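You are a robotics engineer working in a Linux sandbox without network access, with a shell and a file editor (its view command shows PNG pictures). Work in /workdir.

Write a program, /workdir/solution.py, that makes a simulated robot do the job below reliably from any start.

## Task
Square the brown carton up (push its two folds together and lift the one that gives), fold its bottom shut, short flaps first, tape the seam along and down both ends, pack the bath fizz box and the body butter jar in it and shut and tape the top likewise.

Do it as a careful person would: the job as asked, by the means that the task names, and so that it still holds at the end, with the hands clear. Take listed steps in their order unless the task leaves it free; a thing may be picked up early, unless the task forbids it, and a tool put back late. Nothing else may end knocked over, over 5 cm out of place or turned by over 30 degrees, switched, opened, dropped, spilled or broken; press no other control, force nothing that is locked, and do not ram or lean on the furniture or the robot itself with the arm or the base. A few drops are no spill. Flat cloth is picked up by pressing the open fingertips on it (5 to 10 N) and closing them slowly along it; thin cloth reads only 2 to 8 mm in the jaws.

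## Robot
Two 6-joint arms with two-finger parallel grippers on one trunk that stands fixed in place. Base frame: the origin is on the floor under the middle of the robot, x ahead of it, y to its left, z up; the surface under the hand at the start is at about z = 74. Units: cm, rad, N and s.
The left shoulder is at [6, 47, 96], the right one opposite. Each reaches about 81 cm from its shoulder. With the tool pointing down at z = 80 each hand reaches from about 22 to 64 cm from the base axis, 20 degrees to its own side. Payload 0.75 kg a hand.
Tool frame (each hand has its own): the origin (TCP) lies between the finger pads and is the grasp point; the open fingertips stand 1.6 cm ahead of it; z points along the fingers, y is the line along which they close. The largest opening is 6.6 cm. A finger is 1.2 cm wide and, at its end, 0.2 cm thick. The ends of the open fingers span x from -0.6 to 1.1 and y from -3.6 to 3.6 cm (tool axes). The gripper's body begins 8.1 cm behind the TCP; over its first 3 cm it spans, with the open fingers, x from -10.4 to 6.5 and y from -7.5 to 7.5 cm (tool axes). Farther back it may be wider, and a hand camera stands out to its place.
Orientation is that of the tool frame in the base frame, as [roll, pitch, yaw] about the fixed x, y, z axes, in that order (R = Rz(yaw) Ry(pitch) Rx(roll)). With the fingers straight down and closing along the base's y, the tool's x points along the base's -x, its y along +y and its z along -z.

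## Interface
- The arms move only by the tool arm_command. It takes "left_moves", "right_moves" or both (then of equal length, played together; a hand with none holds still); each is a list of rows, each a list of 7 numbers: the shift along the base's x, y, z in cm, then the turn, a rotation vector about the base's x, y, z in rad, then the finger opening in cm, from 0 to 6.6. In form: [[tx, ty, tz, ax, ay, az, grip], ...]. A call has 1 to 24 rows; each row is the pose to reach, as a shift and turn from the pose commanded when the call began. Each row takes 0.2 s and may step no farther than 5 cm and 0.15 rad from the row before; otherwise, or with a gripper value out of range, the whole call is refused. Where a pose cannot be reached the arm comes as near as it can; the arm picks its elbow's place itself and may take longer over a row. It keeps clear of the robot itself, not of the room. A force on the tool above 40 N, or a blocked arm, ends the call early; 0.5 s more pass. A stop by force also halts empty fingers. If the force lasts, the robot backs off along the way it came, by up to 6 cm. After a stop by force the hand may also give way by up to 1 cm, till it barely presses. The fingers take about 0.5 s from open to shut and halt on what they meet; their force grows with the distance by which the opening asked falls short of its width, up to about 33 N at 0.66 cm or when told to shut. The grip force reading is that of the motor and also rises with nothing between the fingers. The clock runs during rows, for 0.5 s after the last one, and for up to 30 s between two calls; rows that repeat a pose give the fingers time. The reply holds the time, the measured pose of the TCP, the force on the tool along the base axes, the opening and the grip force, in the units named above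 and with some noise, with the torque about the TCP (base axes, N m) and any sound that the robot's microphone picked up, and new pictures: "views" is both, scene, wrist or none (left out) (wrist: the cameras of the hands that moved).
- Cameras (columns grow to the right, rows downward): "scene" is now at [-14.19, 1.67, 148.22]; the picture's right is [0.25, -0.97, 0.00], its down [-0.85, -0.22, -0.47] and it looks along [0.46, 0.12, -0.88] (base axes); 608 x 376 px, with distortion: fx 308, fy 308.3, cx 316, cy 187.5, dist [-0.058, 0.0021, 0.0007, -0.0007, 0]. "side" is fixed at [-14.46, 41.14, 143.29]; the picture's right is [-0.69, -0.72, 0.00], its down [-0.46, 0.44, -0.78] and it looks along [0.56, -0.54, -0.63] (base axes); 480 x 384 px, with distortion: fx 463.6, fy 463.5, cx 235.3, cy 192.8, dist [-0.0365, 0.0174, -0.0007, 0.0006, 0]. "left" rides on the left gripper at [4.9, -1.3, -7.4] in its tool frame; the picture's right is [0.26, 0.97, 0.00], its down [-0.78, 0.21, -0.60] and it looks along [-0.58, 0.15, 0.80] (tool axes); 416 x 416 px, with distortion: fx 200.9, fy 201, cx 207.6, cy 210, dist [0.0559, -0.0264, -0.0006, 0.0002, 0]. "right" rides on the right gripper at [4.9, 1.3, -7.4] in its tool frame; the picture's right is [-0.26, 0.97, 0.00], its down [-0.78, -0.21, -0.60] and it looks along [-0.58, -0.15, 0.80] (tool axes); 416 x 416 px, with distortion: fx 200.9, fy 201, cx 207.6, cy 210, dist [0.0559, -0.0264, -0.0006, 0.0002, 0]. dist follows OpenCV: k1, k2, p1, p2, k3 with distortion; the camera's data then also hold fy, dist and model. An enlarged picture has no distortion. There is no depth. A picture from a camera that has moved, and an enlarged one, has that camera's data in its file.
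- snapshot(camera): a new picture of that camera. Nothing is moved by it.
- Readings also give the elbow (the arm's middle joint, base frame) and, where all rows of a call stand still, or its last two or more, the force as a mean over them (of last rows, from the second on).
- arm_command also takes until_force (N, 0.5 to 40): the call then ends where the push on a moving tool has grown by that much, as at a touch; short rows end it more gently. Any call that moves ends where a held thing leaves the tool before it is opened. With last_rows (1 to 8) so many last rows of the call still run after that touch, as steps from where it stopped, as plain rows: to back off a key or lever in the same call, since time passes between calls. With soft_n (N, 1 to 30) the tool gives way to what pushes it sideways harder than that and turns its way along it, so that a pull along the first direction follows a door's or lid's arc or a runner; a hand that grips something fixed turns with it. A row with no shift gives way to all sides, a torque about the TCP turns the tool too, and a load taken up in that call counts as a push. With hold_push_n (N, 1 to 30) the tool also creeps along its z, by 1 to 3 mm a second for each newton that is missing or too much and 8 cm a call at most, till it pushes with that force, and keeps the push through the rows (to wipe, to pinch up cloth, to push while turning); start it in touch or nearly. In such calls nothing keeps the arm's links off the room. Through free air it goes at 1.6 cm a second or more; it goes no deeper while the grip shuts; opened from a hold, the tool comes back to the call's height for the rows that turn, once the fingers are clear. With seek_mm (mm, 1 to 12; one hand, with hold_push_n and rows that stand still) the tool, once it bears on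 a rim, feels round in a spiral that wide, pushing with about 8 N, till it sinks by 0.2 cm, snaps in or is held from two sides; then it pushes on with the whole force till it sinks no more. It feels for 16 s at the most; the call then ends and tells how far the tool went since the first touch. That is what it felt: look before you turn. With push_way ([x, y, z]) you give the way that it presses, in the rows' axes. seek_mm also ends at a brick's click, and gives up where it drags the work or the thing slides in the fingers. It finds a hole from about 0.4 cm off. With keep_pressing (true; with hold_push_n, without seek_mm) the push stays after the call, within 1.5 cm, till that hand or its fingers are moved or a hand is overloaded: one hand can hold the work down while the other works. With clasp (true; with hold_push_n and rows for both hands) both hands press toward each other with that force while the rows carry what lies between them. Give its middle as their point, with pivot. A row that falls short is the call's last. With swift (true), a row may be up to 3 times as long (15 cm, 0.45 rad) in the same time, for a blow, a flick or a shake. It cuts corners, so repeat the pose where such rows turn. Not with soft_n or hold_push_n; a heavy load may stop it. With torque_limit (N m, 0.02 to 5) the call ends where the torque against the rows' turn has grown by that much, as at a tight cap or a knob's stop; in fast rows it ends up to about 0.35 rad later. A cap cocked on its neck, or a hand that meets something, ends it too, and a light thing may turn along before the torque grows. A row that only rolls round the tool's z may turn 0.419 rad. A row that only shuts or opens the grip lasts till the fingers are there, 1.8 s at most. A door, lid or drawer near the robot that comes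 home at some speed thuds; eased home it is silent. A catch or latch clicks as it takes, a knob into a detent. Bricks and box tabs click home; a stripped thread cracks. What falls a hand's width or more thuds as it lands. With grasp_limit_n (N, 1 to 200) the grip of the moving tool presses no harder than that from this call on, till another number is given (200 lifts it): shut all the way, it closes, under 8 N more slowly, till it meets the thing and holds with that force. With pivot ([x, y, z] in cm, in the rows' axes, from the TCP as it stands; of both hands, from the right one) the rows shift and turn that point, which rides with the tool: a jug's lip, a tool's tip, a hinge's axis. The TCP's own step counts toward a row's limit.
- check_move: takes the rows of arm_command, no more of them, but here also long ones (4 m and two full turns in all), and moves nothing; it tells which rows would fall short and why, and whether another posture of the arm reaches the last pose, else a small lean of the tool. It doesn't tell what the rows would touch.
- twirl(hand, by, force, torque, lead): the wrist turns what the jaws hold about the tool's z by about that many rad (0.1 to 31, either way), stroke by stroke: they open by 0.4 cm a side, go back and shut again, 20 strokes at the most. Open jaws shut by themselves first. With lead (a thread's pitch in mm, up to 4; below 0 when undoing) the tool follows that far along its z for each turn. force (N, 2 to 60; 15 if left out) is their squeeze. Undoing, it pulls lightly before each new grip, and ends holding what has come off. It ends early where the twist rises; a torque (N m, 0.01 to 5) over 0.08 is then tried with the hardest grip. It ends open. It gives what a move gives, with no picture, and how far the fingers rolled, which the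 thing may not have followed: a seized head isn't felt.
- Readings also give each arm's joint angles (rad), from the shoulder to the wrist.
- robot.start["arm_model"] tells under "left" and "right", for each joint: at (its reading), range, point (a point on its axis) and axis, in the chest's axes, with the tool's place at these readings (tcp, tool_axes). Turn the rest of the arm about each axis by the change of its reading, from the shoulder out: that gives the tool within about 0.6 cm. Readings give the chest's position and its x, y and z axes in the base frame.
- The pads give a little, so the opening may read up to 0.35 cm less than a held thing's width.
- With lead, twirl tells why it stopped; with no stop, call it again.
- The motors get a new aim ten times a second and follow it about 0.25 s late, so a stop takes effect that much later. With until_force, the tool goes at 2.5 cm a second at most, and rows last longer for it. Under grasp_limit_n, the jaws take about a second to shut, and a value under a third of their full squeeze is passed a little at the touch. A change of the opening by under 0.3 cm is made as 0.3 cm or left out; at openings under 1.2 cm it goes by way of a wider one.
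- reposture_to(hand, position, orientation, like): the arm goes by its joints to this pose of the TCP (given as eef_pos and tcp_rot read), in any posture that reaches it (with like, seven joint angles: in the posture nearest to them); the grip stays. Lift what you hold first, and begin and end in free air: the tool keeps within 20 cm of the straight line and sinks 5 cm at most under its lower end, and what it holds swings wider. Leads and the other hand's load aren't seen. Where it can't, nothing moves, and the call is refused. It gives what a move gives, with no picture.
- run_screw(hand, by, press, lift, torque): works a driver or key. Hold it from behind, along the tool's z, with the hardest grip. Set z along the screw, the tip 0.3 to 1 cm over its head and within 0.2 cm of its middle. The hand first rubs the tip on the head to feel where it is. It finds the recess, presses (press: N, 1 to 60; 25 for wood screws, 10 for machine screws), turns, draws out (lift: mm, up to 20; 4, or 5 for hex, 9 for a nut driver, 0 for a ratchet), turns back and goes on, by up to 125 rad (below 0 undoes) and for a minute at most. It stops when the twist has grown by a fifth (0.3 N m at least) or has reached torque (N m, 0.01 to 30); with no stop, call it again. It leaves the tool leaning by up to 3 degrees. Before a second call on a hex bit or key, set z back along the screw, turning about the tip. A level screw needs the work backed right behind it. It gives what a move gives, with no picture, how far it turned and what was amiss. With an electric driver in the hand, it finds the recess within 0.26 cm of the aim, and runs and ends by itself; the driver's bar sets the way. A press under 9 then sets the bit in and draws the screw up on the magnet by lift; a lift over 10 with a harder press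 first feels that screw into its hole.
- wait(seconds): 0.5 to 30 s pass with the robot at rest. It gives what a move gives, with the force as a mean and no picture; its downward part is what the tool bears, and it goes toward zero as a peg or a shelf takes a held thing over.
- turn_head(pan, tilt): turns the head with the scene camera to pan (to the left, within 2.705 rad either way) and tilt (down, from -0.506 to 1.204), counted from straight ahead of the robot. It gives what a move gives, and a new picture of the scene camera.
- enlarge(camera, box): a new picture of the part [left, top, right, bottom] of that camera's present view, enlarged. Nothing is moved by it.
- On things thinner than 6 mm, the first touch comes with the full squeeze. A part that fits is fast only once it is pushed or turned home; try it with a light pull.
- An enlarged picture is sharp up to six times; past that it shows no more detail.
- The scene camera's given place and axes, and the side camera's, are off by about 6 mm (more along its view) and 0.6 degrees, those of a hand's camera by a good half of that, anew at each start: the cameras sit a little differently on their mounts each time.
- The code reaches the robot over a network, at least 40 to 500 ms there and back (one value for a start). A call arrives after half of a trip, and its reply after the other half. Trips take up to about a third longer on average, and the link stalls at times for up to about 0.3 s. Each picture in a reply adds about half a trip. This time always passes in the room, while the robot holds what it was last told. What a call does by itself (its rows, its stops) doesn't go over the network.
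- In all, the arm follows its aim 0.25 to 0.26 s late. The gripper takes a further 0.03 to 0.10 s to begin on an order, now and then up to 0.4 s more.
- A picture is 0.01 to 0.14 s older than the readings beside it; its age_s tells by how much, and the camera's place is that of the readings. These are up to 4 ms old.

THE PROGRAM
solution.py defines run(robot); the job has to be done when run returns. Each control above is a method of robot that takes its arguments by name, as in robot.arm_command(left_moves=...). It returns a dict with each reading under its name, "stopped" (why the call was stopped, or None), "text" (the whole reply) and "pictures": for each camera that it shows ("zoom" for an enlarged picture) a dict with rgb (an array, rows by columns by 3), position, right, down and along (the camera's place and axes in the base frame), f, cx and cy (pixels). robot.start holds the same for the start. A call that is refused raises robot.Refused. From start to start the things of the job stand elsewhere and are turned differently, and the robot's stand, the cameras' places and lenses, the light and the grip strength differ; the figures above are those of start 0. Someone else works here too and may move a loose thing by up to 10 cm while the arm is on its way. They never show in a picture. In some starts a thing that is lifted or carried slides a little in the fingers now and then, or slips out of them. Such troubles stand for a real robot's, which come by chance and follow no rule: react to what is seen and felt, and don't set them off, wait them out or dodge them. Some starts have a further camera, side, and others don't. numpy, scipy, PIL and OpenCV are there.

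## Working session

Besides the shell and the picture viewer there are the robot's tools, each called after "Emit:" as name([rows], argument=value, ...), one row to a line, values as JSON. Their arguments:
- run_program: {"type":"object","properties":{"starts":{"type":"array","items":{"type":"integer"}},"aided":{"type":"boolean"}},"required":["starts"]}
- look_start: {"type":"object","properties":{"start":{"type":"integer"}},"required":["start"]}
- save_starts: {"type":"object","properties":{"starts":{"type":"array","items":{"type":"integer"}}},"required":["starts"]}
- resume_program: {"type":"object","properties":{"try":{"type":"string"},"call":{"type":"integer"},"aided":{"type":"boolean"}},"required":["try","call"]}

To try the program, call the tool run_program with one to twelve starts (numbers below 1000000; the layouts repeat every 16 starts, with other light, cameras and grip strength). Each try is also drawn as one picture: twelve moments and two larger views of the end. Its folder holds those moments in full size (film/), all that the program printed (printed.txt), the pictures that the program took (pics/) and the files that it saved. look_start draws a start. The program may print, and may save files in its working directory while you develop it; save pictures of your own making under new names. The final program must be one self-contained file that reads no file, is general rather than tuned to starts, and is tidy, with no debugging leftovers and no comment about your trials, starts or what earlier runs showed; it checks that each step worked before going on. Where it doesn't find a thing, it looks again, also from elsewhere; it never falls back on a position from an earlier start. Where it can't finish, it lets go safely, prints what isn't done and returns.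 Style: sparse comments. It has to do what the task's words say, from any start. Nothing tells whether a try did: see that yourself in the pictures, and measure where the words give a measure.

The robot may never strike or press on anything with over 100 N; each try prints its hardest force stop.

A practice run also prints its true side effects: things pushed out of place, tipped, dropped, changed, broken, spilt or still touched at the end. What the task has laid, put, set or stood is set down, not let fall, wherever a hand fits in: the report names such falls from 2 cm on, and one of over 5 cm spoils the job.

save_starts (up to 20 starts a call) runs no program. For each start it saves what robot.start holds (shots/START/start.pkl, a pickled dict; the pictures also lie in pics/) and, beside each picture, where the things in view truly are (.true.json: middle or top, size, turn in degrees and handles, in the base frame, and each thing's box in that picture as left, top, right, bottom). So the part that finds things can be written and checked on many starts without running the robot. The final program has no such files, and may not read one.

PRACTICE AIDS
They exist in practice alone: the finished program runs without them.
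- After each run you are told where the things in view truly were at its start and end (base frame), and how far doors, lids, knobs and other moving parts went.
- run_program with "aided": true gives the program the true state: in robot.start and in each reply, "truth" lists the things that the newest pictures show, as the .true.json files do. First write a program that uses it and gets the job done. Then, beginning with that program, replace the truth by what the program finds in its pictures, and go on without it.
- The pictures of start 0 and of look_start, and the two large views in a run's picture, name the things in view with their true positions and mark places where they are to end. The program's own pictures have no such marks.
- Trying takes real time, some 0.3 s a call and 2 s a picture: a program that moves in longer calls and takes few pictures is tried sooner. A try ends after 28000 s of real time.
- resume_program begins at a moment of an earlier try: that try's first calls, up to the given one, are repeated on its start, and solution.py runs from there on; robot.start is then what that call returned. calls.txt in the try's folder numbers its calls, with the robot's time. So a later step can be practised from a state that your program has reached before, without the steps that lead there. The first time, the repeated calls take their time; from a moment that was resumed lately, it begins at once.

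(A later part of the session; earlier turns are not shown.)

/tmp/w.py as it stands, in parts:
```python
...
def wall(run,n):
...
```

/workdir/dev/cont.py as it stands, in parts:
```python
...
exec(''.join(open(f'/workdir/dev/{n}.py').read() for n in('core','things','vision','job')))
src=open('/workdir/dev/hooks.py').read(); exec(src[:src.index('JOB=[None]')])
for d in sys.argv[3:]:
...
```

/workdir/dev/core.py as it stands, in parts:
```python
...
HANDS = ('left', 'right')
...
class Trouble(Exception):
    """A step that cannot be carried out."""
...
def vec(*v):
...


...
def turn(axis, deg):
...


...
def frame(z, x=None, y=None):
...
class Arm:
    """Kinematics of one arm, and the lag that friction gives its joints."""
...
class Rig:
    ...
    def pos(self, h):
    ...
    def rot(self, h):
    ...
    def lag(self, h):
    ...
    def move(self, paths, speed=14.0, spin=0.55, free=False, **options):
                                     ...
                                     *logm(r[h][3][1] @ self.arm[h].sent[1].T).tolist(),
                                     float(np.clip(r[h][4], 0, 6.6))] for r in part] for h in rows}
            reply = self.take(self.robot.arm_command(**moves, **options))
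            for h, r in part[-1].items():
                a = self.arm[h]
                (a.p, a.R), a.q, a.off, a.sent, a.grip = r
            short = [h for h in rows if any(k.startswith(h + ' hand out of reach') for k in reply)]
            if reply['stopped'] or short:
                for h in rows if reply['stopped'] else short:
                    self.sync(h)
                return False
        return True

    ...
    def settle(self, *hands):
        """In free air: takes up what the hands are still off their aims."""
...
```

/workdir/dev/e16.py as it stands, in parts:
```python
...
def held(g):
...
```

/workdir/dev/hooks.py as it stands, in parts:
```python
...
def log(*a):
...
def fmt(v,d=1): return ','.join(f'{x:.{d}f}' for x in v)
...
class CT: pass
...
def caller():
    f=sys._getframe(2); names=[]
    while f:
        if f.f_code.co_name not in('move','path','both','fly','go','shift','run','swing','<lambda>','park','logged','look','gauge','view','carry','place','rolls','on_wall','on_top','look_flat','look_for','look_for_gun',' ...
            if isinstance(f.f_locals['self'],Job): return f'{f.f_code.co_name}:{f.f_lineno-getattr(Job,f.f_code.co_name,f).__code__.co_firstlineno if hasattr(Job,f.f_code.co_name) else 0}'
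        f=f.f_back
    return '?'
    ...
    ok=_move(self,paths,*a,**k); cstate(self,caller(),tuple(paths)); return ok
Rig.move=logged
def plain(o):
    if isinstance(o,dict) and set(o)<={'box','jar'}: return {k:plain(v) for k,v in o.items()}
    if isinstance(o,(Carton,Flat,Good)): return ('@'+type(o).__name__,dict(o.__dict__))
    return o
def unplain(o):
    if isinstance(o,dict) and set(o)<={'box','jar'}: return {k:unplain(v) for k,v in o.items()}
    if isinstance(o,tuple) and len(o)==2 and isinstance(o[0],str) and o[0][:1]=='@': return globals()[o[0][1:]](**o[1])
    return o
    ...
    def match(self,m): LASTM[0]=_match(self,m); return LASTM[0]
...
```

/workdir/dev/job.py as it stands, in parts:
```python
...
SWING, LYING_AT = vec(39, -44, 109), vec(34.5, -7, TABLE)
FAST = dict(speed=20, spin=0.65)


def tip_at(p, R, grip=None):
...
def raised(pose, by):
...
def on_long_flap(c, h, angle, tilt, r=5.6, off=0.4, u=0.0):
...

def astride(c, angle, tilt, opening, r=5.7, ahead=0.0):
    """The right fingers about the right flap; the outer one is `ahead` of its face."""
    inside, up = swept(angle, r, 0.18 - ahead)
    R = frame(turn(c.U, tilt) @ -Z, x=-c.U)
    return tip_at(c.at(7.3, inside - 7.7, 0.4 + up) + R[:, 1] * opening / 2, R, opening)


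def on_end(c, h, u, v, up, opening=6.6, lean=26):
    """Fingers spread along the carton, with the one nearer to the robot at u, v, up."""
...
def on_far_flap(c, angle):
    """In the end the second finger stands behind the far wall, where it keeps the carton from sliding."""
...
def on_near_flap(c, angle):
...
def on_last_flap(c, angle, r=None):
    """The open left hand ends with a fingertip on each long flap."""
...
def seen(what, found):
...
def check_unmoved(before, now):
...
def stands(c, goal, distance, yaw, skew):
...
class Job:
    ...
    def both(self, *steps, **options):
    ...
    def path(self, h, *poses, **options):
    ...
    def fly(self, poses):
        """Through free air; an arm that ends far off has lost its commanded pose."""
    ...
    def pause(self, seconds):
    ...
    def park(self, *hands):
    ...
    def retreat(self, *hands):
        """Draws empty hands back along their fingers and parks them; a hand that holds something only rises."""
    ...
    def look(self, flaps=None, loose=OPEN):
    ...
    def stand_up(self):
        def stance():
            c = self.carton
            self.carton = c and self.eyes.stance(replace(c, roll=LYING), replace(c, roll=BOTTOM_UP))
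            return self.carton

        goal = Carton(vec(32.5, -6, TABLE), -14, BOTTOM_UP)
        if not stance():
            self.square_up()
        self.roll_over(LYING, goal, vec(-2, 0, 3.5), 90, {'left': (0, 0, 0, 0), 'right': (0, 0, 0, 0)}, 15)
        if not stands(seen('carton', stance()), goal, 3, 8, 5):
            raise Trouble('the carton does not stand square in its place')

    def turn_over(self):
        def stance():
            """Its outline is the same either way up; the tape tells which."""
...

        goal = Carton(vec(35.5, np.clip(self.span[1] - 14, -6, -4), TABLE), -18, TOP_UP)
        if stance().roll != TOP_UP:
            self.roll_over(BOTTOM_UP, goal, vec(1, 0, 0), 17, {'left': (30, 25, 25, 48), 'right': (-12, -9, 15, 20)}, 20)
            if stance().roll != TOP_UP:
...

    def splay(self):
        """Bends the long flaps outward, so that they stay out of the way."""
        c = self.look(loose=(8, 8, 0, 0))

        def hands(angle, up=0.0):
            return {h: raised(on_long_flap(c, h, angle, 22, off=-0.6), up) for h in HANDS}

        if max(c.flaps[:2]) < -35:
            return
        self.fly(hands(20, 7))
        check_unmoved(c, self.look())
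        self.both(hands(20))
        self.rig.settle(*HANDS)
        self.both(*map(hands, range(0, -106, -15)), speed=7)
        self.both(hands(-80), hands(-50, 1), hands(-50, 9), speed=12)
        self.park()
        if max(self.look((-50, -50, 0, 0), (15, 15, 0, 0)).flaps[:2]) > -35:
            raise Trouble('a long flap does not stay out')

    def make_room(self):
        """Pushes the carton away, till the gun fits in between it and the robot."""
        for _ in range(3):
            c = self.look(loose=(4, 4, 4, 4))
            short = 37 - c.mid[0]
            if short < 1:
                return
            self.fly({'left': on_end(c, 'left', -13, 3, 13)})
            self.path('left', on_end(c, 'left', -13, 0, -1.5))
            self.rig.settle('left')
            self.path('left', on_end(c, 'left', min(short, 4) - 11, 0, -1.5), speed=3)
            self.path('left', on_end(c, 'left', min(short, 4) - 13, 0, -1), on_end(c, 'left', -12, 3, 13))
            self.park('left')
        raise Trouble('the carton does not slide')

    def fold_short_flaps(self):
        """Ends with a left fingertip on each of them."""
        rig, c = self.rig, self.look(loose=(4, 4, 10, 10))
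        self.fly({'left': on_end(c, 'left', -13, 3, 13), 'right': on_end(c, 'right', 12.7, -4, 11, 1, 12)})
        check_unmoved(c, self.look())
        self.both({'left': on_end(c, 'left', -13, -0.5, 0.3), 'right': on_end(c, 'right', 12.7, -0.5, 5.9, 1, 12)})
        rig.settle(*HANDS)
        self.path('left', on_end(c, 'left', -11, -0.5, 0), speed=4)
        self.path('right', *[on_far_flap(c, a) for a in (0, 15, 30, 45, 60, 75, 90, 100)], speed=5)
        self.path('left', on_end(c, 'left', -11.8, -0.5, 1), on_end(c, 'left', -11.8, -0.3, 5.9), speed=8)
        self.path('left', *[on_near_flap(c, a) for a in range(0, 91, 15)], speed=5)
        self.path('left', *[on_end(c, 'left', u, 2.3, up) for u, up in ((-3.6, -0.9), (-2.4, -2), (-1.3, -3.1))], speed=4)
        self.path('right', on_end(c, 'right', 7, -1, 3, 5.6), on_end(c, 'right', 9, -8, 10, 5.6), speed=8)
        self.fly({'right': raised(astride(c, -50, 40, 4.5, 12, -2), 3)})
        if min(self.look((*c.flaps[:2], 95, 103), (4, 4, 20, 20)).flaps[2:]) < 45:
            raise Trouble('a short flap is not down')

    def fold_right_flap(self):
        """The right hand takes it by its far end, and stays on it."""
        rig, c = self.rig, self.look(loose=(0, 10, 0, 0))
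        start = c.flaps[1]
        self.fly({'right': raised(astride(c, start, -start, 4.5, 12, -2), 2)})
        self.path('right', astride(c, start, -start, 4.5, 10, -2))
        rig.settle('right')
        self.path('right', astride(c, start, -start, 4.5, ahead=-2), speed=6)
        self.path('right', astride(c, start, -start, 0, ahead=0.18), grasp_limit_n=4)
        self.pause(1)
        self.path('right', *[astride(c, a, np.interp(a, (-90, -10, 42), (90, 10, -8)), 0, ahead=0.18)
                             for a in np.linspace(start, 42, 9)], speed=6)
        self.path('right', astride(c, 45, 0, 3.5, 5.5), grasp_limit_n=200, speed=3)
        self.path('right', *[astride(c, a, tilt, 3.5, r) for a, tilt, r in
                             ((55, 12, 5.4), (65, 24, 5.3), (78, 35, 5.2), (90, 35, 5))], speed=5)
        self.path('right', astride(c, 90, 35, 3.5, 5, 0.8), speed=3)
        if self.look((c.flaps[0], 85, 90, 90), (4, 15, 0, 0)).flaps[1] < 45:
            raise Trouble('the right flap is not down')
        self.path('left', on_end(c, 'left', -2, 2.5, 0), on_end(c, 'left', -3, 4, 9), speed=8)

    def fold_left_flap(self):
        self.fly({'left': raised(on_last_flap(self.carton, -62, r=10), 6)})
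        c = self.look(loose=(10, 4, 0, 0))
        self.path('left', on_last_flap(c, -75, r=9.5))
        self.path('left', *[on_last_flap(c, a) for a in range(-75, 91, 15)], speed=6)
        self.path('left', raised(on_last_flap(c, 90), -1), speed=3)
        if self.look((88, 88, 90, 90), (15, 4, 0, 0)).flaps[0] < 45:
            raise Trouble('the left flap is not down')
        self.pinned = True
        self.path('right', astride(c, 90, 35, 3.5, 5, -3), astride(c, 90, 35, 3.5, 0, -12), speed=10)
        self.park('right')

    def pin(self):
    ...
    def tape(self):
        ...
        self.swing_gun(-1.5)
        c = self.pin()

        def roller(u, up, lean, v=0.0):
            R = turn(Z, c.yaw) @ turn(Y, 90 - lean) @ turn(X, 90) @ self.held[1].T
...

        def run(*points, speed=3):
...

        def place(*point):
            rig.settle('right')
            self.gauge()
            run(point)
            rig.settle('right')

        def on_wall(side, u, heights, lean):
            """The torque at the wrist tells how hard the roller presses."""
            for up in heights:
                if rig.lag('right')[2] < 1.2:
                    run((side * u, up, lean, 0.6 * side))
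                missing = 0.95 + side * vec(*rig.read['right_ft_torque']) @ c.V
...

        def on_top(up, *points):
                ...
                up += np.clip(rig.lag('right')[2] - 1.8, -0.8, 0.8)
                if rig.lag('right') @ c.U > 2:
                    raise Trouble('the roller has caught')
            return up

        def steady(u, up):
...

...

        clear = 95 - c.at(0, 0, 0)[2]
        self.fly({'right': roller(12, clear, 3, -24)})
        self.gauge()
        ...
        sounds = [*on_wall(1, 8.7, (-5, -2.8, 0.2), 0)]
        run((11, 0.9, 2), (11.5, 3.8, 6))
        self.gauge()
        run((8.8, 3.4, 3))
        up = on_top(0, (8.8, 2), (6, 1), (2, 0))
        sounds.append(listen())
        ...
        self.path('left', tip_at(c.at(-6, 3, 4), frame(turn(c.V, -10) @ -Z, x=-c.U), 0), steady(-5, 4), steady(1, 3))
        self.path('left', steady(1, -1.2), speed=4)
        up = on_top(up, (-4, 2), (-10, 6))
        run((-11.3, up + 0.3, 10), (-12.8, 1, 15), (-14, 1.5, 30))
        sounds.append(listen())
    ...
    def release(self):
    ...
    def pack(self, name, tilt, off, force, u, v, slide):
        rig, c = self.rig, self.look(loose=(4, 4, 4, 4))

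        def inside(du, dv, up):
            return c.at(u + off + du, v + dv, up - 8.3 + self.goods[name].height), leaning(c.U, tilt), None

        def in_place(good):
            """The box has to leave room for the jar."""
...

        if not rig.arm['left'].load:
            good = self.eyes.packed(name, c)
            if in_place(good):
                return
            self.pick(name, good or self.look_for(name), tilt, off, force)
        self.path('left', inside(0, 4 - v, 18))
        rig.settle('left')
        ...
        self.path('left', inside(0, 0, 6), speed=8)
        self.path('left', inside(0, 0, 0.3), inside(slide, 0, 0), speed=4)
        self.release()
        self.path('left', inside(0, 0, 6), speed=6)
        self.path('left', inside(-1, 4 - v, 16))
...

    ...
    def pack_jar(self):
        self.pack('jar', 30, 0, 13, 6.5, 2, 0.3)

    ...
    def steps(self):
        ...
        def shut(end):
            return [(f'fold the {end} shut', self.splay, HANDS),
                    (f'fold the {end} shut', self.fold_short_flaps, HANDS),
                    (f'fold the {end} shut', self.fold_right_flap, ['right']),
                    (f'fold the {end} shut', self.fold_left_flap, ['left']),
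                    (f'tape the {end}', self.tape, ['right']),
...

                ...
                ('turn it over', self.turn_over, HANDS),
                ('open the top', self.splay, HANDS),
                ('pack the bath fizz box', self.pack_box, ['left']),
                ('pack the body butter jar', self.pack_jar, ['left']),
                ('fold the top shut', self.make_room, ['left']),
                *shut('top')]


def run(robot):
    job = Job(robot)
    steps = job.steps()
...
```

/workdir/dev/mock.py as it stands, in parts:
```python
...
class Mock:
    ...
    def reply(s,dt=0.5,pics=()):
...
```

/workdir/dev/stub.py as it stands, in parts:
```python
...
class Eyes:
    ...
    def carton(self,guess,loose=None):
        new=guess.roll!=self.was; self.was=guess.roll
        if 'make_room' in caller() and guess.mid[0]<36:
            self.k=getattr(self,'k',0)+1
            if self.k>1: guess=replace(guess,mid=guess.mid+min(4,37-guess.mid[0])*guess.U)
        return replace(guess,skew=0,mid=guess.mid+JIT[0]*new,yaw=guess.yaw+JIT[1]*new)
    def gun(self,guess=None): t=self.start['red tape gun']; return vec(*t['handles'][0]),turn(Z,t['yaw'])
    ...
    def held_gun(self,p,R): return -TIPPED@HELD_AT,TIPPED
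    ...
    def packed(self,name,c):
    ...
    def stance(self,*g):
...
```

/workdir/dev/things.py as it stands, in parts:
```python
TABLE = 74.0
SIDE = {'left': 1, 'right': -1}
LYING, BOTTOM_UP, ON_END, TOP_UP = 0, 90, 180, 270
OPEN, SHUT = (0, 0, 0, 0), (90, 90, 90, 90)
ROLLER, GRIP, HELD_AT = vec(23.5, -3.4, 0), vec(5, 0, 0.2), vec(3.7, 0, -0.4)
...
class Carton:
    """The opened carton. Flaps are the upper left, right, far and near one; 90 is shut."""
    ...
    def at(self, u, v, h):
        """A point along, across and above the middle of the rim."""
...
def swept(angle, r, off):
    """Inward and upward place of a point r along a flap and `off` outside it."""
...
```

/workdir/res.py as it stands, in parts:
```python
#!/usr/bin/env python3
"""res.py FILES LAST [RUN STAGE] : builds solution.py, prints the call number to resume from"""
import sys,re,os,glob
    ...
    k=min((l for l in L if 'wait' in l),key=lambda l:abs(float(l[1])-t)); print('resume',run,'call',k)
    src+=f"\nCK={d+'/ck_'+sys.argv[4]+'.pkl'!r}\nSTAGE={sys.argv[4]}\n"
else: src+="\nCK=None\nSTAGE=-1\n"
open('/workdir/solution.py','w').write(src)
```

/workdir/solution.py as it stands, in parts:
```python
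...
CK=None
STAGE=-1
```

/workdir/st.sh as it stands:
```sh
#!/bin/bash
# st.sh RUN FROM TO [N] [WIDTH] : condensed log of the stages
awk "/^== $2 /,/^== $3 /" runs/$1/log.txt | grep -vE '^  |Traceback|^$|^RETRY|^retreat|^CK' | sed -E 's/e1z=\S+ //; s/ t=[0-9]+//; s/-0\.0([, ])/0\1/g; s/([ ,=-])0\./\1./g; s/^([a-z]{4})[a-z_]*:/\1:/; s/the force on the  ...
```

```bash
cd /workdir && python3 - <<'E'
import re,glob,numpy as np
A=[]
for f in sorted(glob.glob('runs/06[789]*/log.txt')):
    pts=[]
    for l in open(f):
        m=re.match(r'tape:(\d+) .*\| r \S+ e=(\S+) .*roller (\S+) d=(\S+) lean=\S+ T=(\S+)',l)
        if not m: continue
        n=int(m.group(1)); e,r,d=[[float(x) for x in m.group(k).split(',')] for k in(2,3,4)]; T=float(m.group(5))
        if abs(r[0])<13 and r[0]>10 and T<-0.2 and r[2]<1.5 and n in(51,52,53): pts.append((r[0]-d[0],T,r[2]))
        elif pts and r[2]>2.5: A.append((f[5:16],pts[0][0],pts[0][1],pts[1][0],pts[1][1],r[0]-11.5,d[0])); pts=[]
M=np.array([a[1:] for a in A])
for name,cols in(('est0',[0]),('est1',[2]),('T0',[1]),('est0,T0',[0,1]),('est1,T1',[2,3])):
    B=np.c_[M[:,cols],np.ones(len(M))]; w=np.linalg.lstsq(B,M[:,4],rcond=None)[0]; r=B@w-M[:,4]; print(name,w.round(2),r.std().round(2),np.abs(r).max().round(2))
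print(M[:,4].mean(),M[:,4].std()); print(np.round(M[np.argsort(M[:,4])][::3],1))
E
```

```text
est0 [-0.32  3.71] 0.41 1.06
est1 [-0.23  2.64] 0.41 1.15
T0 [0.64 0.73] 0.41 1.14
est0,T0 [-0.22  0.36  2.88] 0.41 1.05
est1,T1 [0.19 2.65 0.82] 0.29 0.66
0.237837837837838 0.4206503018020264
[[10.6 -0.7 10.5 -1.1 -0.4 -0.2]
 [10.9 -0.9 10.8 -1.  -0.2 -0.2]
 [10.9 -0.9 10.6 -1.  -0.1  0. ]
 [10.6 -0.7 10.5 -0.9 -0.1 -0.3]
 [10.7 -0.9 10.6 -1.   0.   0. ]
 [10.7 -0.7 10.5 -1.   0.1  0.3]
 [10.8 -1.  10.7 -1.1  0.2  0.3]
 [10.9 -0.8 10.8 -1.   0.3  0.1]
 [11.6 -1.  11.3 -1.2  0.3  0. ]
 [11.4 -0.9 11.2 -1.   0.5  0.2]
 [10.4 -0.9 10.3 -1.   0.5  0.9]
 [10.7 -0.7 10.6 -0.9  0.8  0.8]
 [10.1 -0.6 10.1 -0.6  1.5  1.5]]
```

```bash
cd /workdir && python3 - <<'E'
import re,glob,numpy as np
A=[];B=[];C=[]
for f in sorted(glob.glob('runs/06[89]*/log.txt')):
    L=open(f).read().split('\n')
    for i,l in enumerate(L):
        m=re.match(r'SEE held_gun tape:(\d+)  err (\S+)',l)
        if not m: continue
        d=re.search(r' d=(\S+)',L[i-1]); 
        if not d: continue
        row=[-float(x) for x in d.group(1).split(',')]+[float(x) for x in m.group(2).split(',')]
        {49:A,51:B,67:C}.get(int(m.group(1)),[]).append(row)
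for n,M in(('49',A),('51',B),('67',C)):
    M=np.array(M); print(n,len(M),'before/after mean',M.mean(0).round(2),'sd',M.std(0).round(2),'max',np.abs(M).max(0))
E
```

```text
49 22 before/after mean [ 0.03 -0.4  -0.49  0.25 -0.06 -0.23] sd [0.61 0.74 0.51 0.23 0.23 0.12] max [1.1 1.9 1.6 0.5 0.6 0.5]
51 22 before/after mean [ 0.31 -0.02 -0.2  -0.04 -0.23 -0.36] sd [0.28 0.45 0.15 0.54 0.25 0.19] max [0.8 1.1 0.5 1.4 0.6 0.7]
67 22 before/after mean [ 0.38  0.84  0.02  0.33 -0.1   0.5 ] sd [1.12 1.15 0.86 0.32 0.32 0.56] max [2.3 3.3 2.1 0.9 1.  1.7]
```

```bash
cd /workdir && grep -H SHORT runs/06[6789]*/log.txt | sed -E 's/runs\/(\S+)\/log.txt:(\S+) .*SHORT/\1 \2/' | cut -c1-170 | head -20; cat dev/lay.py | head -30; python3 - <<'E'
import sys; sys.path.insert(0,'dev')
from lay import L
import numpy as np
for n in sorted(L):
    T=L[n]; f=lambda k:(np.round(T[k]['centre'][:2]).astype(int).tolist(),round(T[k]['yaw'])) if k in T else None
    print(n,'box',f('bath fizz box'),'jar',f('body butter jar'),'gun',f('red tape gun'))
E
```

```text
067_start16 roll_over:43 row 15 (row 15: the arm would meet the robot's body; short by 0.4 cm and 0.0 rad)
067_start16 retreat:-730 row 1 (row 1: the arm would meet the robot's body; short by 0.3 cm and 0.0 rad)
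067_start16 retreat:-730 row 4 (row 4: the arm would meet the robot's body; short by 1.3 cm and 0.0 rad)
067_start19 roll_over:23 row 4 (row 4: the arm would meet the robot's body; short by 1.1 cm and 0.0 rad)
067_start19 roll_over:25 row 1 (row 1: the arm would meet the robot's body; short by 0.8 cm and 0.0 rad)
067_start19 squeeze:3 row 1 (row 1: the arm would meet the robot's body; short by 0.7 cm and 0.0 rad)
067_start19 roll_over:29 row 1 (row 1: the arm would meet the robot's body; short by 1.1 cm and 0.017 rad)
067_start19 roll_over:23 row 6 (row 6: the arm would meet the robot's body; short by 0.5 cm and 0.0 rad)
067_start19 roll_over:25 row 1 (row 1: the arm would meet the robot's body; short by 1.1 cm and 0.017 rad)
067_start19 squeeze:3 row 1 (row 1: the arm would meet the robot's body; short by 0.7 cm and 0.017 rad)
069_start18 tape:67 row 1 (row 1: the arm would meet the robot's body; short by 0.6 cm and 0.035 rad)
069_start18 roll_over:23 row 4 (row 4: the arm would meet the robot's body; short by 1.7 cm and 0.0 rad)
069_start18 roll_over:25 row 1 (row 1: the arm would meet the robot's body; short by 1.1 cm and 0.0 rad)
069_start18 squeeze:3 row 1 (row 1: the arm would meet the robot's body; short by 0.6 cm and 0.0 rad)
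069_start18 roll_over:30 row 1 (row 1: the arm would meet the robot's body; short by 1.1 cm and 0.0 rad)
069_start18 roll_over:33 row 1 (row 1: the arm would meet the robot's body; short by 1.6 cm and 0.052 rad)
069_start18 roll_over:23 row 4 (row 4: the arm would meet the robot's body; short by 2.0 cm and 0.0 rad)
069_start18 roll_over:25 row 1 (row 1: the arm would meet the robot's body; short by 1.0 cm and 0.0 rad)
069_start18 squeeze:3 row 1 (row 1: the arm would meet the robot's body; short by 0.6 cm and 0.0 rad)
069_start18 roll_over:30 row 1 (row 1: the arm would meet the robot's body; short by 0.9 cm and 0.0 rad)
import json,glob,numpy as np,cv2
L={}
for s in range(16):
    T={}
    for f in sorted(glob.glob(f'shots/{s}/pics/*.true.json')):
        d=json.load(open(f))
        for t in (d if isinstance(d,list) else d['things']): T[t['name']]=t
    L[s]=T
if __name__=='__main__':
    im=np.full((4*330,4*480,3),255,np.uint8)
    for s,T in L.items():
        o=np.array([s%4*480+240,s//4*330+345]); P=lambda p:(o+np.array([-p[1],-p[0]])*3.6).astype(int)
        line=f'{s:2d} '
        for n,col in (('brown carton',(50,120,200)),('order board',(0,80,120)),('bath fizz box',(200,0,200)),('body butter jar',(0,180,220)),('red tape gun',(0,0,255)),('carton leaflet',(80,80,80))):
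            t=T.get(n)
            if not t: line+=f'{n[-6:]} none | '; continue
            c=np.array(t['centre'][:2]); a=np.radians(t['yaw']); u=np.array([np.cos(a),np.sin(a)]); v=np.array([-u[1],u[0]]); sz=np.array(t['size'][:2])
            line+=f"{n[-6:]} {c[0]:.0f},{c[1]:.0f} {t['yaw']:.0f} | "
            if n=='brown carton': c=c+7.5*u; sz=np.array([36,23.8])
            cv2.polylines(im,[np.array([P(c+i*u*sz[0]/2+j*v*sz[1]/2) for i,j in((1,1),(1,-1),(-1,-1),(-1,1))])],True,col,1)
        cv2.line(im,P((17,60)),P((17,-60)),(0,0,0)); cv2.putText(im,str(s),P((80,60)),0,0.7,(0,0,0),1)
        for y in(47,-47): cv2.circle(im,P((6,y)),4,(0,0,0),-1)
        cv2.drawMarker(im,P((38,-15)),(0,150,0))
        print(line)
    print(L[0]['red tape gun'],L[0]['carton leaflet'])
    cv2.imwrite('pics/lay.png',im)
0 box ([46, 22], -85) jar ([37, 22], -88) gun ([41, -48], 10)
1 box ([47, 29], -102) jar ([38, 32], -105) gun None
2 box ([46, 19], -84) jar ([36, 19], -87) gun ([41, -48], 10)
3 box ([45, 18], -87) jar ([36, 18], -90) gun ([41, -48], 10)
4 box ([40, 18], -87) jar ([31, 18], -90) gun None
5 box ([45, 26], -84) jar ([36, 26], -87) gun None
6 box ([36, 11], -168) jar ([34, 20], -171) gun None
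7 box ([46, 32], -83) jar ([37, 31], -86) gun ([41, -38], 10)
8 box ([45, 21], -92) jar ([36, 22], -95) gun ([41, -48], 10)
9 box ([47, 14], -94) jar ([38, 16], -97) gun None
10 box ([43, 32], 78) jar ([52, 30], 75) gun None
11 box ([44, 21], -87) jar ([35, 21], -90) gun None
12 box ([46, 25], -86) jar ([37, 24], -89) gun None
13 box ([43, 35], -11) jar ([41, 26], -14) gun ([41, -45], 10)
14 box ([39, 14], 94) jar ([48, 14], 91) gun None
15 box ([46, 25], -119) jar ([39, 29], -122) gun None
```

```bash
cd /workdir && for d in runs/06[89]_*; do echo -n "$(basename $d) "; awk '/^== 9 /,/^== 10 /' $d/log.txt | grep -E '^roll_over:(3[0-9]|4[0-9])' | sed -E 's/^roll_over:([0-9]+) t=\S+ c=(\S+) y(\S+) th=\S+ (e1z=\S+|F\[[^]]*\]) (pitch=(\S+))?.*/\6/' | head -12 | tr '\n' ' ' ; awk '/^== 9 /,/^== 10 /' $d/log.txt | grep -E '^roll_over' | tail -1 | sed -E 's/.* c=(\S+) y(\S+) .*/ -> \1 \2/' | tr '\n' ' '; echo; done; ./st.sh 069_start22 9 10 40 175 | sed -E 's/F\[[^]]*\] //' | tail -19
```

```text
068_start16 -84 -60 -30  29 59        -> 35.5,-3.5,78.5 -17 
068_start19 -86 -60 -30  31 60        -> 38.8,-4.4,78.5 -19 
068_start21 -80 -58 -30  85 72        -> 39.7,-5.1,78.5 -20 
068_start22 -80 -60 -30  21 32  88 88     -> 31.5,-4.6,78.5 -16 
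068_start26 -87 -60 -30  29 59        -> 37.0,-3.7,78.5 -19 
068_start28 -81 -60 -30  30 59        -> 38.1,-4.3,78.5 -20 
069_start18 -81 -88 -85 -84 -87         -> 31.6,-1.4,85.9 -23 
069_start20 -88 -59 -29  30 65        -> 37.9,-5.0,78.5 -21 
069_start22 -80 -60 -31  15 22 50 51      -> 37.5,-5.1,78.5 -4 
069_start23 
069_start24 
069_start27 -80 -60 -30  30 59        -> 36.7,-4.3,78.6 -20 
069_start29 -80 -65 -38 -9 24 67 84 85 85     -> 39.6,-5.6,78.5 -22 
069_start30 -80 -60 -31 -2 29 59  88 88     -> 38.9,-7.1,78.5 -21 
sque:3 c=32.6,-6.4 y-3 | l .7,8.8,-5.2 e=.2,.3,-.3 F=-8,14,3 | r .1,-8.3,-5.0 e=.2,-.2,-.1 F=-8,-12,7 
sque:3 c=32.6,-6.4 y-3 | l .7,8.8,-5.5 e=.3,.5,-.5 F=-9,18,4 | r .1,-8.3,-5.0 e=.2,-.4,-.1 F=-7,-16,8 
sque:3 c=32.6,-6.3 y-3 | l .9,8.8,-5.6 e=.5,.8,-.7 F=-10,22,4 | r .1,-8.3,-5.0 e=.2,-.5,-.1 F=-9,-20,8 
roll:30 c=32.3,-6.3,87.3 y-0 pitch=-80 | l 1.5,8.6,-2.8 e=.4,.7,-.9 F=-0,11,-9 | r .1,-8.2,-2.2 e=.2,-.4,-.3 F=7,-6,-8 
roll:33 c=32.3,-6.2,91.5 y-2 pitch=-60 | l 1.4,8.6,1.4 e=.4,.6,-.7 F=-2,10,-9 | r .3,-8.2,1.9 e=.4,-.5,-.1 F=9,-8,-9 
roll:33 c=32.4,-6.1,91.3 y177 pitch=-31 | l 34.4,2.5,91.4 e=.3,.7,-.5 F=-9,16,2 | r 32.1,-14.2,91.7 e=.5,-.5,-.2 F=3,-9,5 
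roll:33 c=32.9,-6.0,86.7 y169 | l 35.5,2.6,87.4 e=.8,.8,-.5 F=-8,17,5 | r 32.0,-14.0,87.5 e=.3,-.4,-.3 F=3,-9,4 
roll:33 c=33.2,-5.9,87.4 y163 pitch=15 | l 36.3,2.7,88.7 e=.7,.9,-.5 F=-8,15,2 | r 32.2,-13.9,88.6 e=.3,-.4,-.5 F=4,-6,-12 
roll:33 c=33.8,-5.8 y163 pitch=22 | l 37.3,2.6,86.4 e=.5,.9,-.5 F=-10,13,4 | r 32.8,-13.9,86.7 e=.3,-.4,-.2 F=-9,-12,6 
roll:33 c=35.6,-6.0,84.0 y-17 pitch=50 | l .7,8.9,-1.4 e=.8,.6,.2 F=-7,14,6 | r .1,-8.0,-1.3 e=.4,-.2,.3 F=-7,-10,12 
roll:36 c=35.7,-6.0,83.9 y-16 pitch=51 | l 1.0,8.7,-1.8 e=1.0,.4,.4 F=2,10,7 | r 0,-8.1,-2.0 e=.3,-.3,.2 F=-9,-14,14 
roll:47 c=37.5,-5.1 y-4 | l .8,9.9,-2.2 e=0,-.1,.0 F=11,-10,-6 | r -4.6,-11.6,-2.2 e=.1,.1,.0 F=6,4,-10 
roll:48 c=37.5,-5.1 y-4 | l 1.7,14.0,13.2 e=0,.2,.1 F=-1,1,-6 | r -5.7,-15.7,13.1 e=.0,-.1,0 F=-2,-1,-7 
roll:49 c=37.5,-5.1 y-4 | l 13.6,9.1,29.9 e=.0,.1,.1 F=11,-7,-0 | r 8.7,-20.7,16.6 e=.1,-.1,.1 F=0,-1,-7 
roll:49 c=37.5,-5.1 y-4 | l -11.4,24.6,23.2 e=-.2,.2,.2 F=9,-8,4 | r -8.0,-24.0,23.3 e=0,.0,.2 F=0,-0,-7 
SEE carton turn_over:11 38,-5,-4,0,90,90,90,90 err .1,-.3,.1,-.4 F89,90,90,90 WRONG ROLL
SEE stance turn_over:11 38,-5,-4,0,90,90,90,90 err .1,-.3,.1,-.4 F89,90,90,90 WRONG ROLL
SEE taped turn_over:11 False err 
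== 10 splay
```

```bash
cd /workdir && cp dev/job.py dev/job_069.py && python3 - <<'E'
import re
p='dev/core.py'; s=open(p).read()
s=s.replace("for h in rows if reply['stopped'] else short:","for h in HANDS if reply['stopped'] else short:")
open(p,'w').write(s)

p='dev/job.py'; s=open(p).read()
def rep(a,b,n=1):
    global s
    assert s.count(a)==n,(a,s.count(a)); s=s.replace(a,b)
def body(name,new):
    global s
    m=re.search(rf'^    def {name}\(self.*?(?=^    def |^\ndef )',s,re.S|re.M); s=s[:m.start()]+new.lstrip('\n')+s[m.end():]

rep("FAST = dict(speed=20, spin=0.65)\n","""FAST = dict(speed=20, spin=0.65)
PLACE = {c.roll: c for c in (Carton(vec(32.5, -6, TABLE), -14, BOTTOM_UP), Carton(vec(37, -5, TABLE), -18, TOP_UP))}
""")
rep('''def astride(c, angle''','''def about_long_flap(c, h, r, opening):
    angle = c.flaps[HANDS.index(h)]
    inside, up = swept(angle, r, 0)
    R = frame(turn(c.U, SIDE[h] * angle) @ -Z, x=-c.U)
    return tip_at(c.at(0, SIDE[h] * (7.7 - inside), 0.4 + up), R, opening)


def astride(c, angle''')
rep('''        goal = Carton(vec(32.5, -6, TABLE), -14, BOTTOM_UP)
        if not stance():''','''        goal = PLACE[BOTTOM_UP]
        if not stance():''')
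rep('''        goal = Carton(vec(35.5, np.clip(self.span[1] - 14, -6, -4), TABLE), -18, TOP_UP)
        if stance().roll != TOP_UP:
''','''        goal = Carton(vec(35.5, -6, TABLE), -18, TOP_UP)
        if stance().roll == BOTTOM_UP and self.carton.mid[0] < 30.5:
            self.make_room(31.5)
            self.retreat('left')
        if self.carton.roll != TOP_UP:
''')
body('splay','''
    def splay(self):
        """Bends the long flaps outward; where one is out already, that hand holds the wall."""
        c = self.look(loose=(10, 25, 20, 20))
        out = {h: flap < -35 for h, flap in zip(HANDS, c.flaps)}

        def hands(angle, up=0.0):
            return {h: raised(on_long_flap(c, h, 0, 22, -1.8, -0.6) if out[h] else on_long_flap(c, h, angle, 22, off=-0.6), up)
                    for h in HANDS}

        if all(out.values()):
            return
        first = np.clip(max(c.flaps[:2]) + 20, 20, 65 if any(out.values()) else 35)
        self.fly(hands(first, 11))
        check_unmoved(c, self.look())
        self.both(hands(first))
        self.rig.settle(*HANDS)
        self.both(*map(hands, np.linspace(first, -105, 10)[1:]), speed=7)
        self.both(hands(-80), hands(-50, 1), hands(-50, 11), speed=12)
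        self.park()
        if max(self.look((-50, -50, *c.flaps[2:]), (15, 15, 0, 0)).flaps[:2]) > -35:
            raise Trouble('a long flap does not stay out')

    def shove(self, goal):
        """Takes the open carton by its long flaps and slides it to the goal."""
        def hands(k, r, opening):
            moved = replace(c, mid=c.mid + (goal.mid - c.mid) * k, yaw=c.yaw + (goal.yaw - c.yaw) * k)
            return {h: about_long_flap(moved, h, r, opening) for h in HANDS}

        self.splay()
        c = self.carton
        if stands(c, goal, 1.3, 5, 90):
            return
        self.fly({h: raised(pose, 4) for h, pose in hands(0, 11, 5).items()})
        check_unmoved(c, self.look())
        self.both(hands(0, 9.5, 5))
        self.rig.settle(*HANDS)
        self.both(hands(0, 3.5, 5), speed=8)
        self.both(hands(0, 3.5, 0), grasp_limit_n=8)
        self.pause(1)
        self.both(*[hands(k, 3.5, 0) for k in (0.25, 0.5, 0.75, 1)], speed=4, spin=0.25)
        self.carton = replace(goal, flaps=c.flaps)
        self.both(*[hands(1, 3.5, 5)] * 3, hands(1, 11, 5), grasp_limit_n=200)
        self.park()
        if not stands(self.look(loose=(6, 6, 4, 4)), goal, 2.5, 8, 90):
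            raise Trouble('the carton does not slide into place')

''')
body('make_room','')
body('fold_short_flaps','''
    def fold_short_flaps(self):
        """Ends with a left finger on each of them."""
        rig, c = self.rig, self.carton
        self.fly({'left': on_end(c, 'left', -13, 3, 13), 'right': on_end(c, 'right', 12.7, -4, 11, 1, 12)})
        check_unmoved(c, self.look())
        self.both({'left': on_end(c, 'left', -13, -0.5, 0.3), 'right': on_end(c, 'right', 12.7, -0.5, 5.9, 1, 12)})
        rig.settle(*HANDS)
        self.path('left', on_end(c, 'left', -11, -0.5, 0), speed=4)
        self.path('right', *[on_far_flap(c, a) for a in (0, 15, 30, 45, 60, 75, 90, 100)], speed=5)
        self.path('left', on_end(c, 'left', -11.8, -0.5, 1), on_end(c, 'left', -11.8, -0.3, 5.9), speed=8)
        self.path('left', *[on_near_flap(c, a) for a in range(0, 91, 15)], speed=5)
        c = self.look((*c.flaps[:2], 85, 90))
        self.path('left', on_end(c, 'left', -3.6, 2.3, -0.9), on_end(c, 'left', -2.4, 2.3, -2), speed=4)
        c = self.look()
        self.path('left', on_end(c, 'left', -1.3, 2.3, -3.1), speed=4)
        self.path('right', on_end(c, 'right', 7, -1, 3, 5.6), on_end(c, 'right', 9, -8, 10, 5.6), speed=8)
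        self.fly({'right': raised(astride(c, -50, 40, 4.5, 12, -2), 3)})
        if min(self.look((*c.flaps[:2], 90, 103), (4, 6, 20, 20)).flaps[2:]) < 45:
            raise Trouble('a short flap is not down')

''')
body('fold_right_flap','''
    def fold_right_flap(self):
        """The right hand takes it by its far end, and stays on it."""
        rig, c = self.rig, self.carton
        start = c.flaps[1]
        self.fly({'right': raised(astride(c, start, -start, 4.5, 12, -2), 2)})
        self.path('right', astride(c, start, -start, 4.5, 10, -2))
        rig.settle('right')
        self.path('right', astride(c, start, -start, 4.5, ahead=-2), speed=6)
        self.path('right', astride(c, start, -start, 0, ahead=0.18), grasp_limit_n=4)
        self.pause(1)
        self.path('right', *[astride(c, a, np.interp(a, (-90, -10, 42), (90, 10, -8)), 0, ahead=0.18)
                             for a in np.linspace(start, 42, 9)], speed=6)
        c = self.look((c.flaps[0], 33, 90, 100))
        self.path('right', astride(c, 48, -2, 0, 5.5, 0.18), speed=3)
        self.path('right', astride(c, 52, 6, 4.5, 5.3), grasp_limit_n=200, speed=3)
        self.path('right', *[astride(c, a, tilt, 4.5, r) for a, tilt, r in
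                             ((58, 15, 5.2), (65, 24, 5.1), (78, 35, 5), (90, 35, 5))], speed=5)
        c = self.look((c.flaps[0], 75, 90, 90), (4, 20, 0, 0))
        self.path('right', astride(c, 90, 35, 2.5, 5, 0.8), speed=3)
        if self.look(loose=(4, 15, 0, 0)).flaps[1] < 60:
            raise Trouble('the right flap is not down')

    def fold_three_flaps(self):
        self.shove(PLACE[self.carton.roll])
        self.fold_short_flaps()
        self.fold_right_flap()
        c = self.carton
        self.path('left', on_end(c, 'left', -0.8, 3.2, -2, 4), on_end(c, 'left', -1.5, 3.5, 1, 4),
                  on_end(c, 'left', -3, 5, 9), speed=8)

''')
rep("self.path('right', astride(c, 90, 35, 3.5, 5, -3), astride(c, 90, 35, 3.5, 0, -12), speed=10)",
    "self.path('right', astride(c, 90, 35, 2.5, 5, -3), astride(c, 90, 35, 2.5, 0, -12), speed=10)")
body('pin','''
    def bear_down(self):
        missing = 1.3 - self.rig.lag('left')[2]
        if missing > 0.3:
            self.path('left', raised((self.rig.arm['left'].p, None, None), -missing), speed=3)

    def pin(self):
        """Sees to it that the left hand keeps both long flaps down."""
        if not self.pinned or min(self.look(loose=(6, 6, 0, 0)).flaps[:2]) < 65:
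            self.retreat('left')
            c = self.look(loose=(15, 15, 0, 0))
            self.fly({'left': raised(on_last_flap(c, 90), 9)})
            self.rig.settle('left')
            self.path('left', raised(on_last_flap(c, 90), -1), speed=4)
            self.pinned = True
        self.bear_down()
        return self.look(SHUT)

    def make_room(self, least):
        """Pins the shut carton, and slides it away if it is nearer to the robot than this."""
        for _ in range(4):
            c = self.pin()
            if c.mid[0] > least:
                return c
            self.path('left', (self.rig.arm['left'].p + min(least + 1 - c.mid[0], 3) * X, None, None), speed=2)
        raise Trouble('the carton is too near to the robot')

''')
body('gauge','''
    def gauge(self, edge_on=False):
        """Measures how the gun sits in the right hand; seen edge on, it only shows how far it is to one side."""
        origin, G = seen('gun in the hand', self.eyes.held_gun(self.rig.pos('right'), self.rig.rot('right')))
        if edge_on:
            old, side = self.held[0] + self.held[1] @ ROLLER, self.held[1][:, 2]
            origin, G = self.held[0] + side * (side @ (origin + G @ ROLLER - old)), self.held[1]
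        self.held = origin, G

''')
rep("        c = self.pin()\n\n        def roller","        c = self.make_room(35.6 if self.carton.roll == TOP_UP else 29.5)\n\n        def roller")
rep('''        def place(*point):
            rig.settle('right')
            self.gauge()
''','''        def place(*point):
            rig.settle('right')
            self.gauge(edge_on=point[0] > 0)
''')
rep('''            for up in heights:
                if rig.lag''','''            for up in heights:
                pressed.append(u)
                if rig.lag''')
rep('''                if rig.lag('right') @ c.U > 2:
                    raise''','''                if rig.lag('right') @ c.U > 2 or vec(*rig.read['right_ft_torque']) @ c.V < -1.3:
                    raise''')
rep("        clear = 95 - c.at(0, 0, 0)[2]\n","        clear, pressed = 95 - c.at(0, 0, 0)[2], []\n")
rep('''        run((11, 0.9, 2), (11.5, 3.8, 6))
        self.gauge()
        run((8.8, 3.4, 3))
        up = on_top(0, (8.8, 2), (6, 1), (2, 0))''','''        u = pressed[-1] + 0.2
        run((u + 2.2, 0.9, 2), (u + 2.7, 3.8, 6), (u, 3.4, 3))
        up = on_top(0, (u, 2), (6, 1), (2, 0))''')
rep("        self.path('left', steady(1, -1.2), speed=4)\n","        self.path('left', steady(1, -1.2), speed=4)\n        self.bear_down()\n")
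rep('''        rig, c = self.rig, self.look(loose=(4, 4, 4, 4))

        def inside''','''        rig, c = self.rig, self.carton

        def inside''')
rep('''        if not rig.arm['left'].load:
            good = self.eyes.packed(name, c)
            if in_place(good):''','''        if not rig.arm['left'].load:
            room = min(self.goods['box'].top[1], self.goods['jar'].top[1] - 2.5) - 16.5
            self.shove(replace(PLACE[TOP_UP], mid=PLACE[TOP_UP].mid + np.clip(room, -4, 0) * (X + Y)))
            c = self.carton
            good = self.eyes.packed(name, c)
            if in_place(good):''')
rep('''        self.path('left', inside(0, 0, 0.3), inside(slide, 0, 0), speed=4)
        self.release()
        self.path('left', inside(0, 0, 6), speed=6)''','''        self.path('left', inside(slide, 0, 5.7), inside(slide, 0, 0), speed=4)
        self.release()
        self.path('left', inside(slide / 2, 0, 6), speed=6)''')
rep("self.pack('jar', 30, 0, 13, 6.5, 2, 0.3)","self.pack('jar', 30, 0, 13, 6.2, 2.2, 1.1)")
rep('''            return [(f'fold the {end} shut', self.splay, HANDS),
                    (f'fold the {end} shut', self.fold_short_flaps, HANDS),
                    (f'fold the {end} shut', self.fold_right_flap, ['right']),
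''','''            return [(f'fold the {end} shut', self.fold_three_flaps, HANDS),
''')
rep('''                ('open the top', self.splay, HANDS),
                ('pack the bath fizz box', self.pack_box, ['left']),
                ('pack the body butter jar', self.pack_jar, ['left']),
                ('fold the top shut', self.make_room, ['left']),
''','''                ('pack the bath fizz box', self.pack_box, HANDS),
                ('pack the body butter jar', self.pack_jar, HANDS),
''')
open(p,'w').write(s)

p='dev/stub.py'; s=open(p).read()
i=s.index("        if 'make_room'"); j=s.index("        return replace(guess,skew=0")
s=s[:i]+"        if 'make_room' in str([f.name for f in traceback.extract_stack()]) and guess.roll==TOP_UP and guess.mid[0]<36: guess=replace(guess,mid=guess.mid+0.4*X)\n        if guess.flaps[2]==90 and caller().startswith('splay'): guess=replace(guess,flaps=OPEN)\n"+s[j:]
open(p,'w').write(s)
E
./res.py core,things,stub,job,hooks 99; for j in 0,0,0 2,2,7 -2,-2,-7 4.5,-1,-8 -4,2,14; do for n in 6 9; do echo "== $j $n"; JIT=$j python3 dev/mock.py $n 2>&1 | tail -7 | cut -c1-170 | grep -v qmin; done; done
```

```text
== 0,0,0 6
done
calls 410 clock 758
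== 0,0,0 9
done
calls 410 clock 760
== 2,2,7 6
done
calls 410 clock 760
== 2,2,7 9
done
calls 410 clock 763
== -2,-2,-7 6
done
calls 411 clock 762
== -2,-2,-7 9
done
calls 411 clock 765
== 4.5,-1,-8 6
done
calls 410 clock 761
== 4.5,-1,-8 9
done
calls 410 clock 764
== -4,2,14 6
done
calls 409 clock 756
== -4,2,14 9
done
calls 409 clock 759
```

```bash
cd /workdir && python3 - <<'E'
p='dev/hooks.py'; s=open(p).read()
s=s.replace("Rig.move=logged\n","""Rig.move=logged
_within=Arm.within
def within(self,p,R,grip):
    r=_within(self,p,R,grip); d=np.linalg.norm(r[0]-p)
    if d>0.1: log(f'CLAMP {caller()} {d:.1f} {fmt(p,0)}')
    return r
Arm.within=within
""")
open(p,'w').write(s)
E
./res.py core,things,stub,job,hooks 99; for j in 0,0,0 1,-1,4 4.5,-1,-8; do for n in 6 2; do echo "== $j $n"; JIT=$j python3 dev/mock.py $n 2>&1 | tail -5 | cut -c1-170 | grep -E 'qmin|sing'; grep CLAMP /tmp/mock_start$n/log.txt | cut -c7- | tr '\n' ';' | cut -c1-600; echo; done; done
```

```text
== 0,0,0 6
left qmin [ 0.44 -0.09  0.52 -2.36 -1.41 -1.35] qmax [1.38 1.16 2.21 1.12 1.64 2.99]
right qmin [-0.39 -0.42  1.   -2.83 -1.66 -2.79] qmax [2.   0.86 2.67 2.02 1.67 3.  ]
pack:21 1.0 31,-11,85;pack:22 0.5 30,-10,85;pack:24 0.8 30,-10,85;

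== 0,0,0 2
left qmin [ 0.44 -0.09  0.69 -2.36 -1.41 -1.35] qmax [1.38 1.03 2.21 1.1  1.6  2.99]
right qmin [-0.39 -0.42  1.02 -2.83 -1.66 -2.79] qmax [2.   0.85 2.65 1.99 1.66 3.  ]

== 1,-1,4 6
left qmin [ 0.43 -0.09  0.52 -2.36 -1.48 -1.35] qmax [1.38 1.16 2.23 1.13 1.64 2.99]
right qmin [-0.39 -0.42  1.   -2.83 -1.66 -2.79] qmax [2.   0.86 2.68 2.02 1.67 3.  ]
pack:21 1.0 31,-11,85;pack:22 0.5 30,-10,85;pack:24 0.8 30,-10,85;

== 1,-1,4 2
left qmin [ 0.43 -0.09  0.69 -2.36 -1.48 -1.35] qmax [1.38 1.03 2.23 1.13 1.6  2.99]
right qmin [-0.39 -0.42  1.02 -2.83 -1.66 -2.79] qmax [2.   0.85 2.68 1.95 1.66 3.  ]

== 4.5,-1,-8 6
left qmin [ 0.47 -0.09  0.51 -2.36 -1.38 -1.35] qmax [1.38 1.16 2.13 1.12 1.66 2.99]
right qmin [-0.39 -0.42  1.   -2.83 -1.66 -2.79] qmax [2.   0.86 2.67 2.14 1.67 3.  ]
splay:12 2.5 43,-2,100;splay:17 0.5 45,4,99;pack:21 1.0 31,-11,85;pack:22 0.5 30,-10,85;pack:24 0.8 30,-10,85;

== 4.5,-1,-8 2
left qmin [ 0.47 -0.09  0.51 -2.36 -1.38 -1.35] qmax [1.38 1.03 2.05 1.08 1.66 2.99]
right qmin [-0.39 -0.42  1.02 -2.83 -1.66 -2.79] qmax [2.   0.85 2.65 2.14 1.66 3.  ]
splay:12 2.5 43,-2,100;splay:17 0.5 45,4,99;
```

```bash
cd /workdir && python3 - <<'E'
p='dev/job.py'; s=open(p).read()
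s=s.replace("self.fly(hands(first, 11))","self.fly(hands(first, 8))").replace("hands(-50, 1), hands(-50, 11)","hands(-50, 1), hands(-50, 9)").replace("np.clip(room, -4, 0)","np.clip(room, -3.7, 0)")
open(p,'w').write(s)
p='res.py'; s=open(p).read()
s=s.replace("STAGE={sys.argv[4]}","STAGE={sys.argv[-1]}").replace("[RUN STAGE]","[RUN CK [STAGE]]")
s=s.replace("open('/workdir/solution.py','w')","src+=f\"FORCE={os.environ.get('FORCE','').split()!r}\\n\"\nopen('/workdir/solution.py','w')")
open(p,'w').write(s)
p='dev/hooks.py'; s=open(p).read()
s=s.replace("def run(robot):\n","""def sabotage(name):
    f=getattr(Job,name)
    def g(self,*a):
        r=f(self,*a); key=f'{name}{self.carton.roll}'
        if key in FORCE: FORCE.remove(key); raise Trouble('forced')
        return r
    g.__wrapped__=f; setattr(Job,name,g)
def run(robot):
    for n in {k.rstrip('0123456789') for k in FORCE}: sabotage(n)
""")
s=s.replace("f.f_lineno-getattr(Job,f.f_code.co_name,f).__code__.co_firstlineno if","f.f_lineno-__import__('inspect').unwrap(getattr(Job,f.f_code.co_name,f)).__code__.co_firstlineno if")
open(p,'w').write(s)
E
FORCE="fold_right_flap270" ./res.py core,things,stub,job,hooks 99;  python3 dev/mock.py 2 2>&1 | tail -5 | cut -c1-170;  FORCE="fold_right_flap270" ./res.py core,things,vision,job,hooks 99 069_start22 9 7
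```

```text
retry t=581 fold_three_flaps forced
done
calls 439 clock 821
left qmin [ 0.44 -0.09  0.69 -2.36 -1.41 -1.35] qmax [1.38 1.03 2.21 1.1  1.6  2.99]
right qmin [-0.39 -0.42  1.02 -2.83 -1.66 -2.79] qmax [2.   0.85 2.65 1.99 1.66 3.  ]
resume 069_start22 call ['256', '432.9', 's', 'wait']
```

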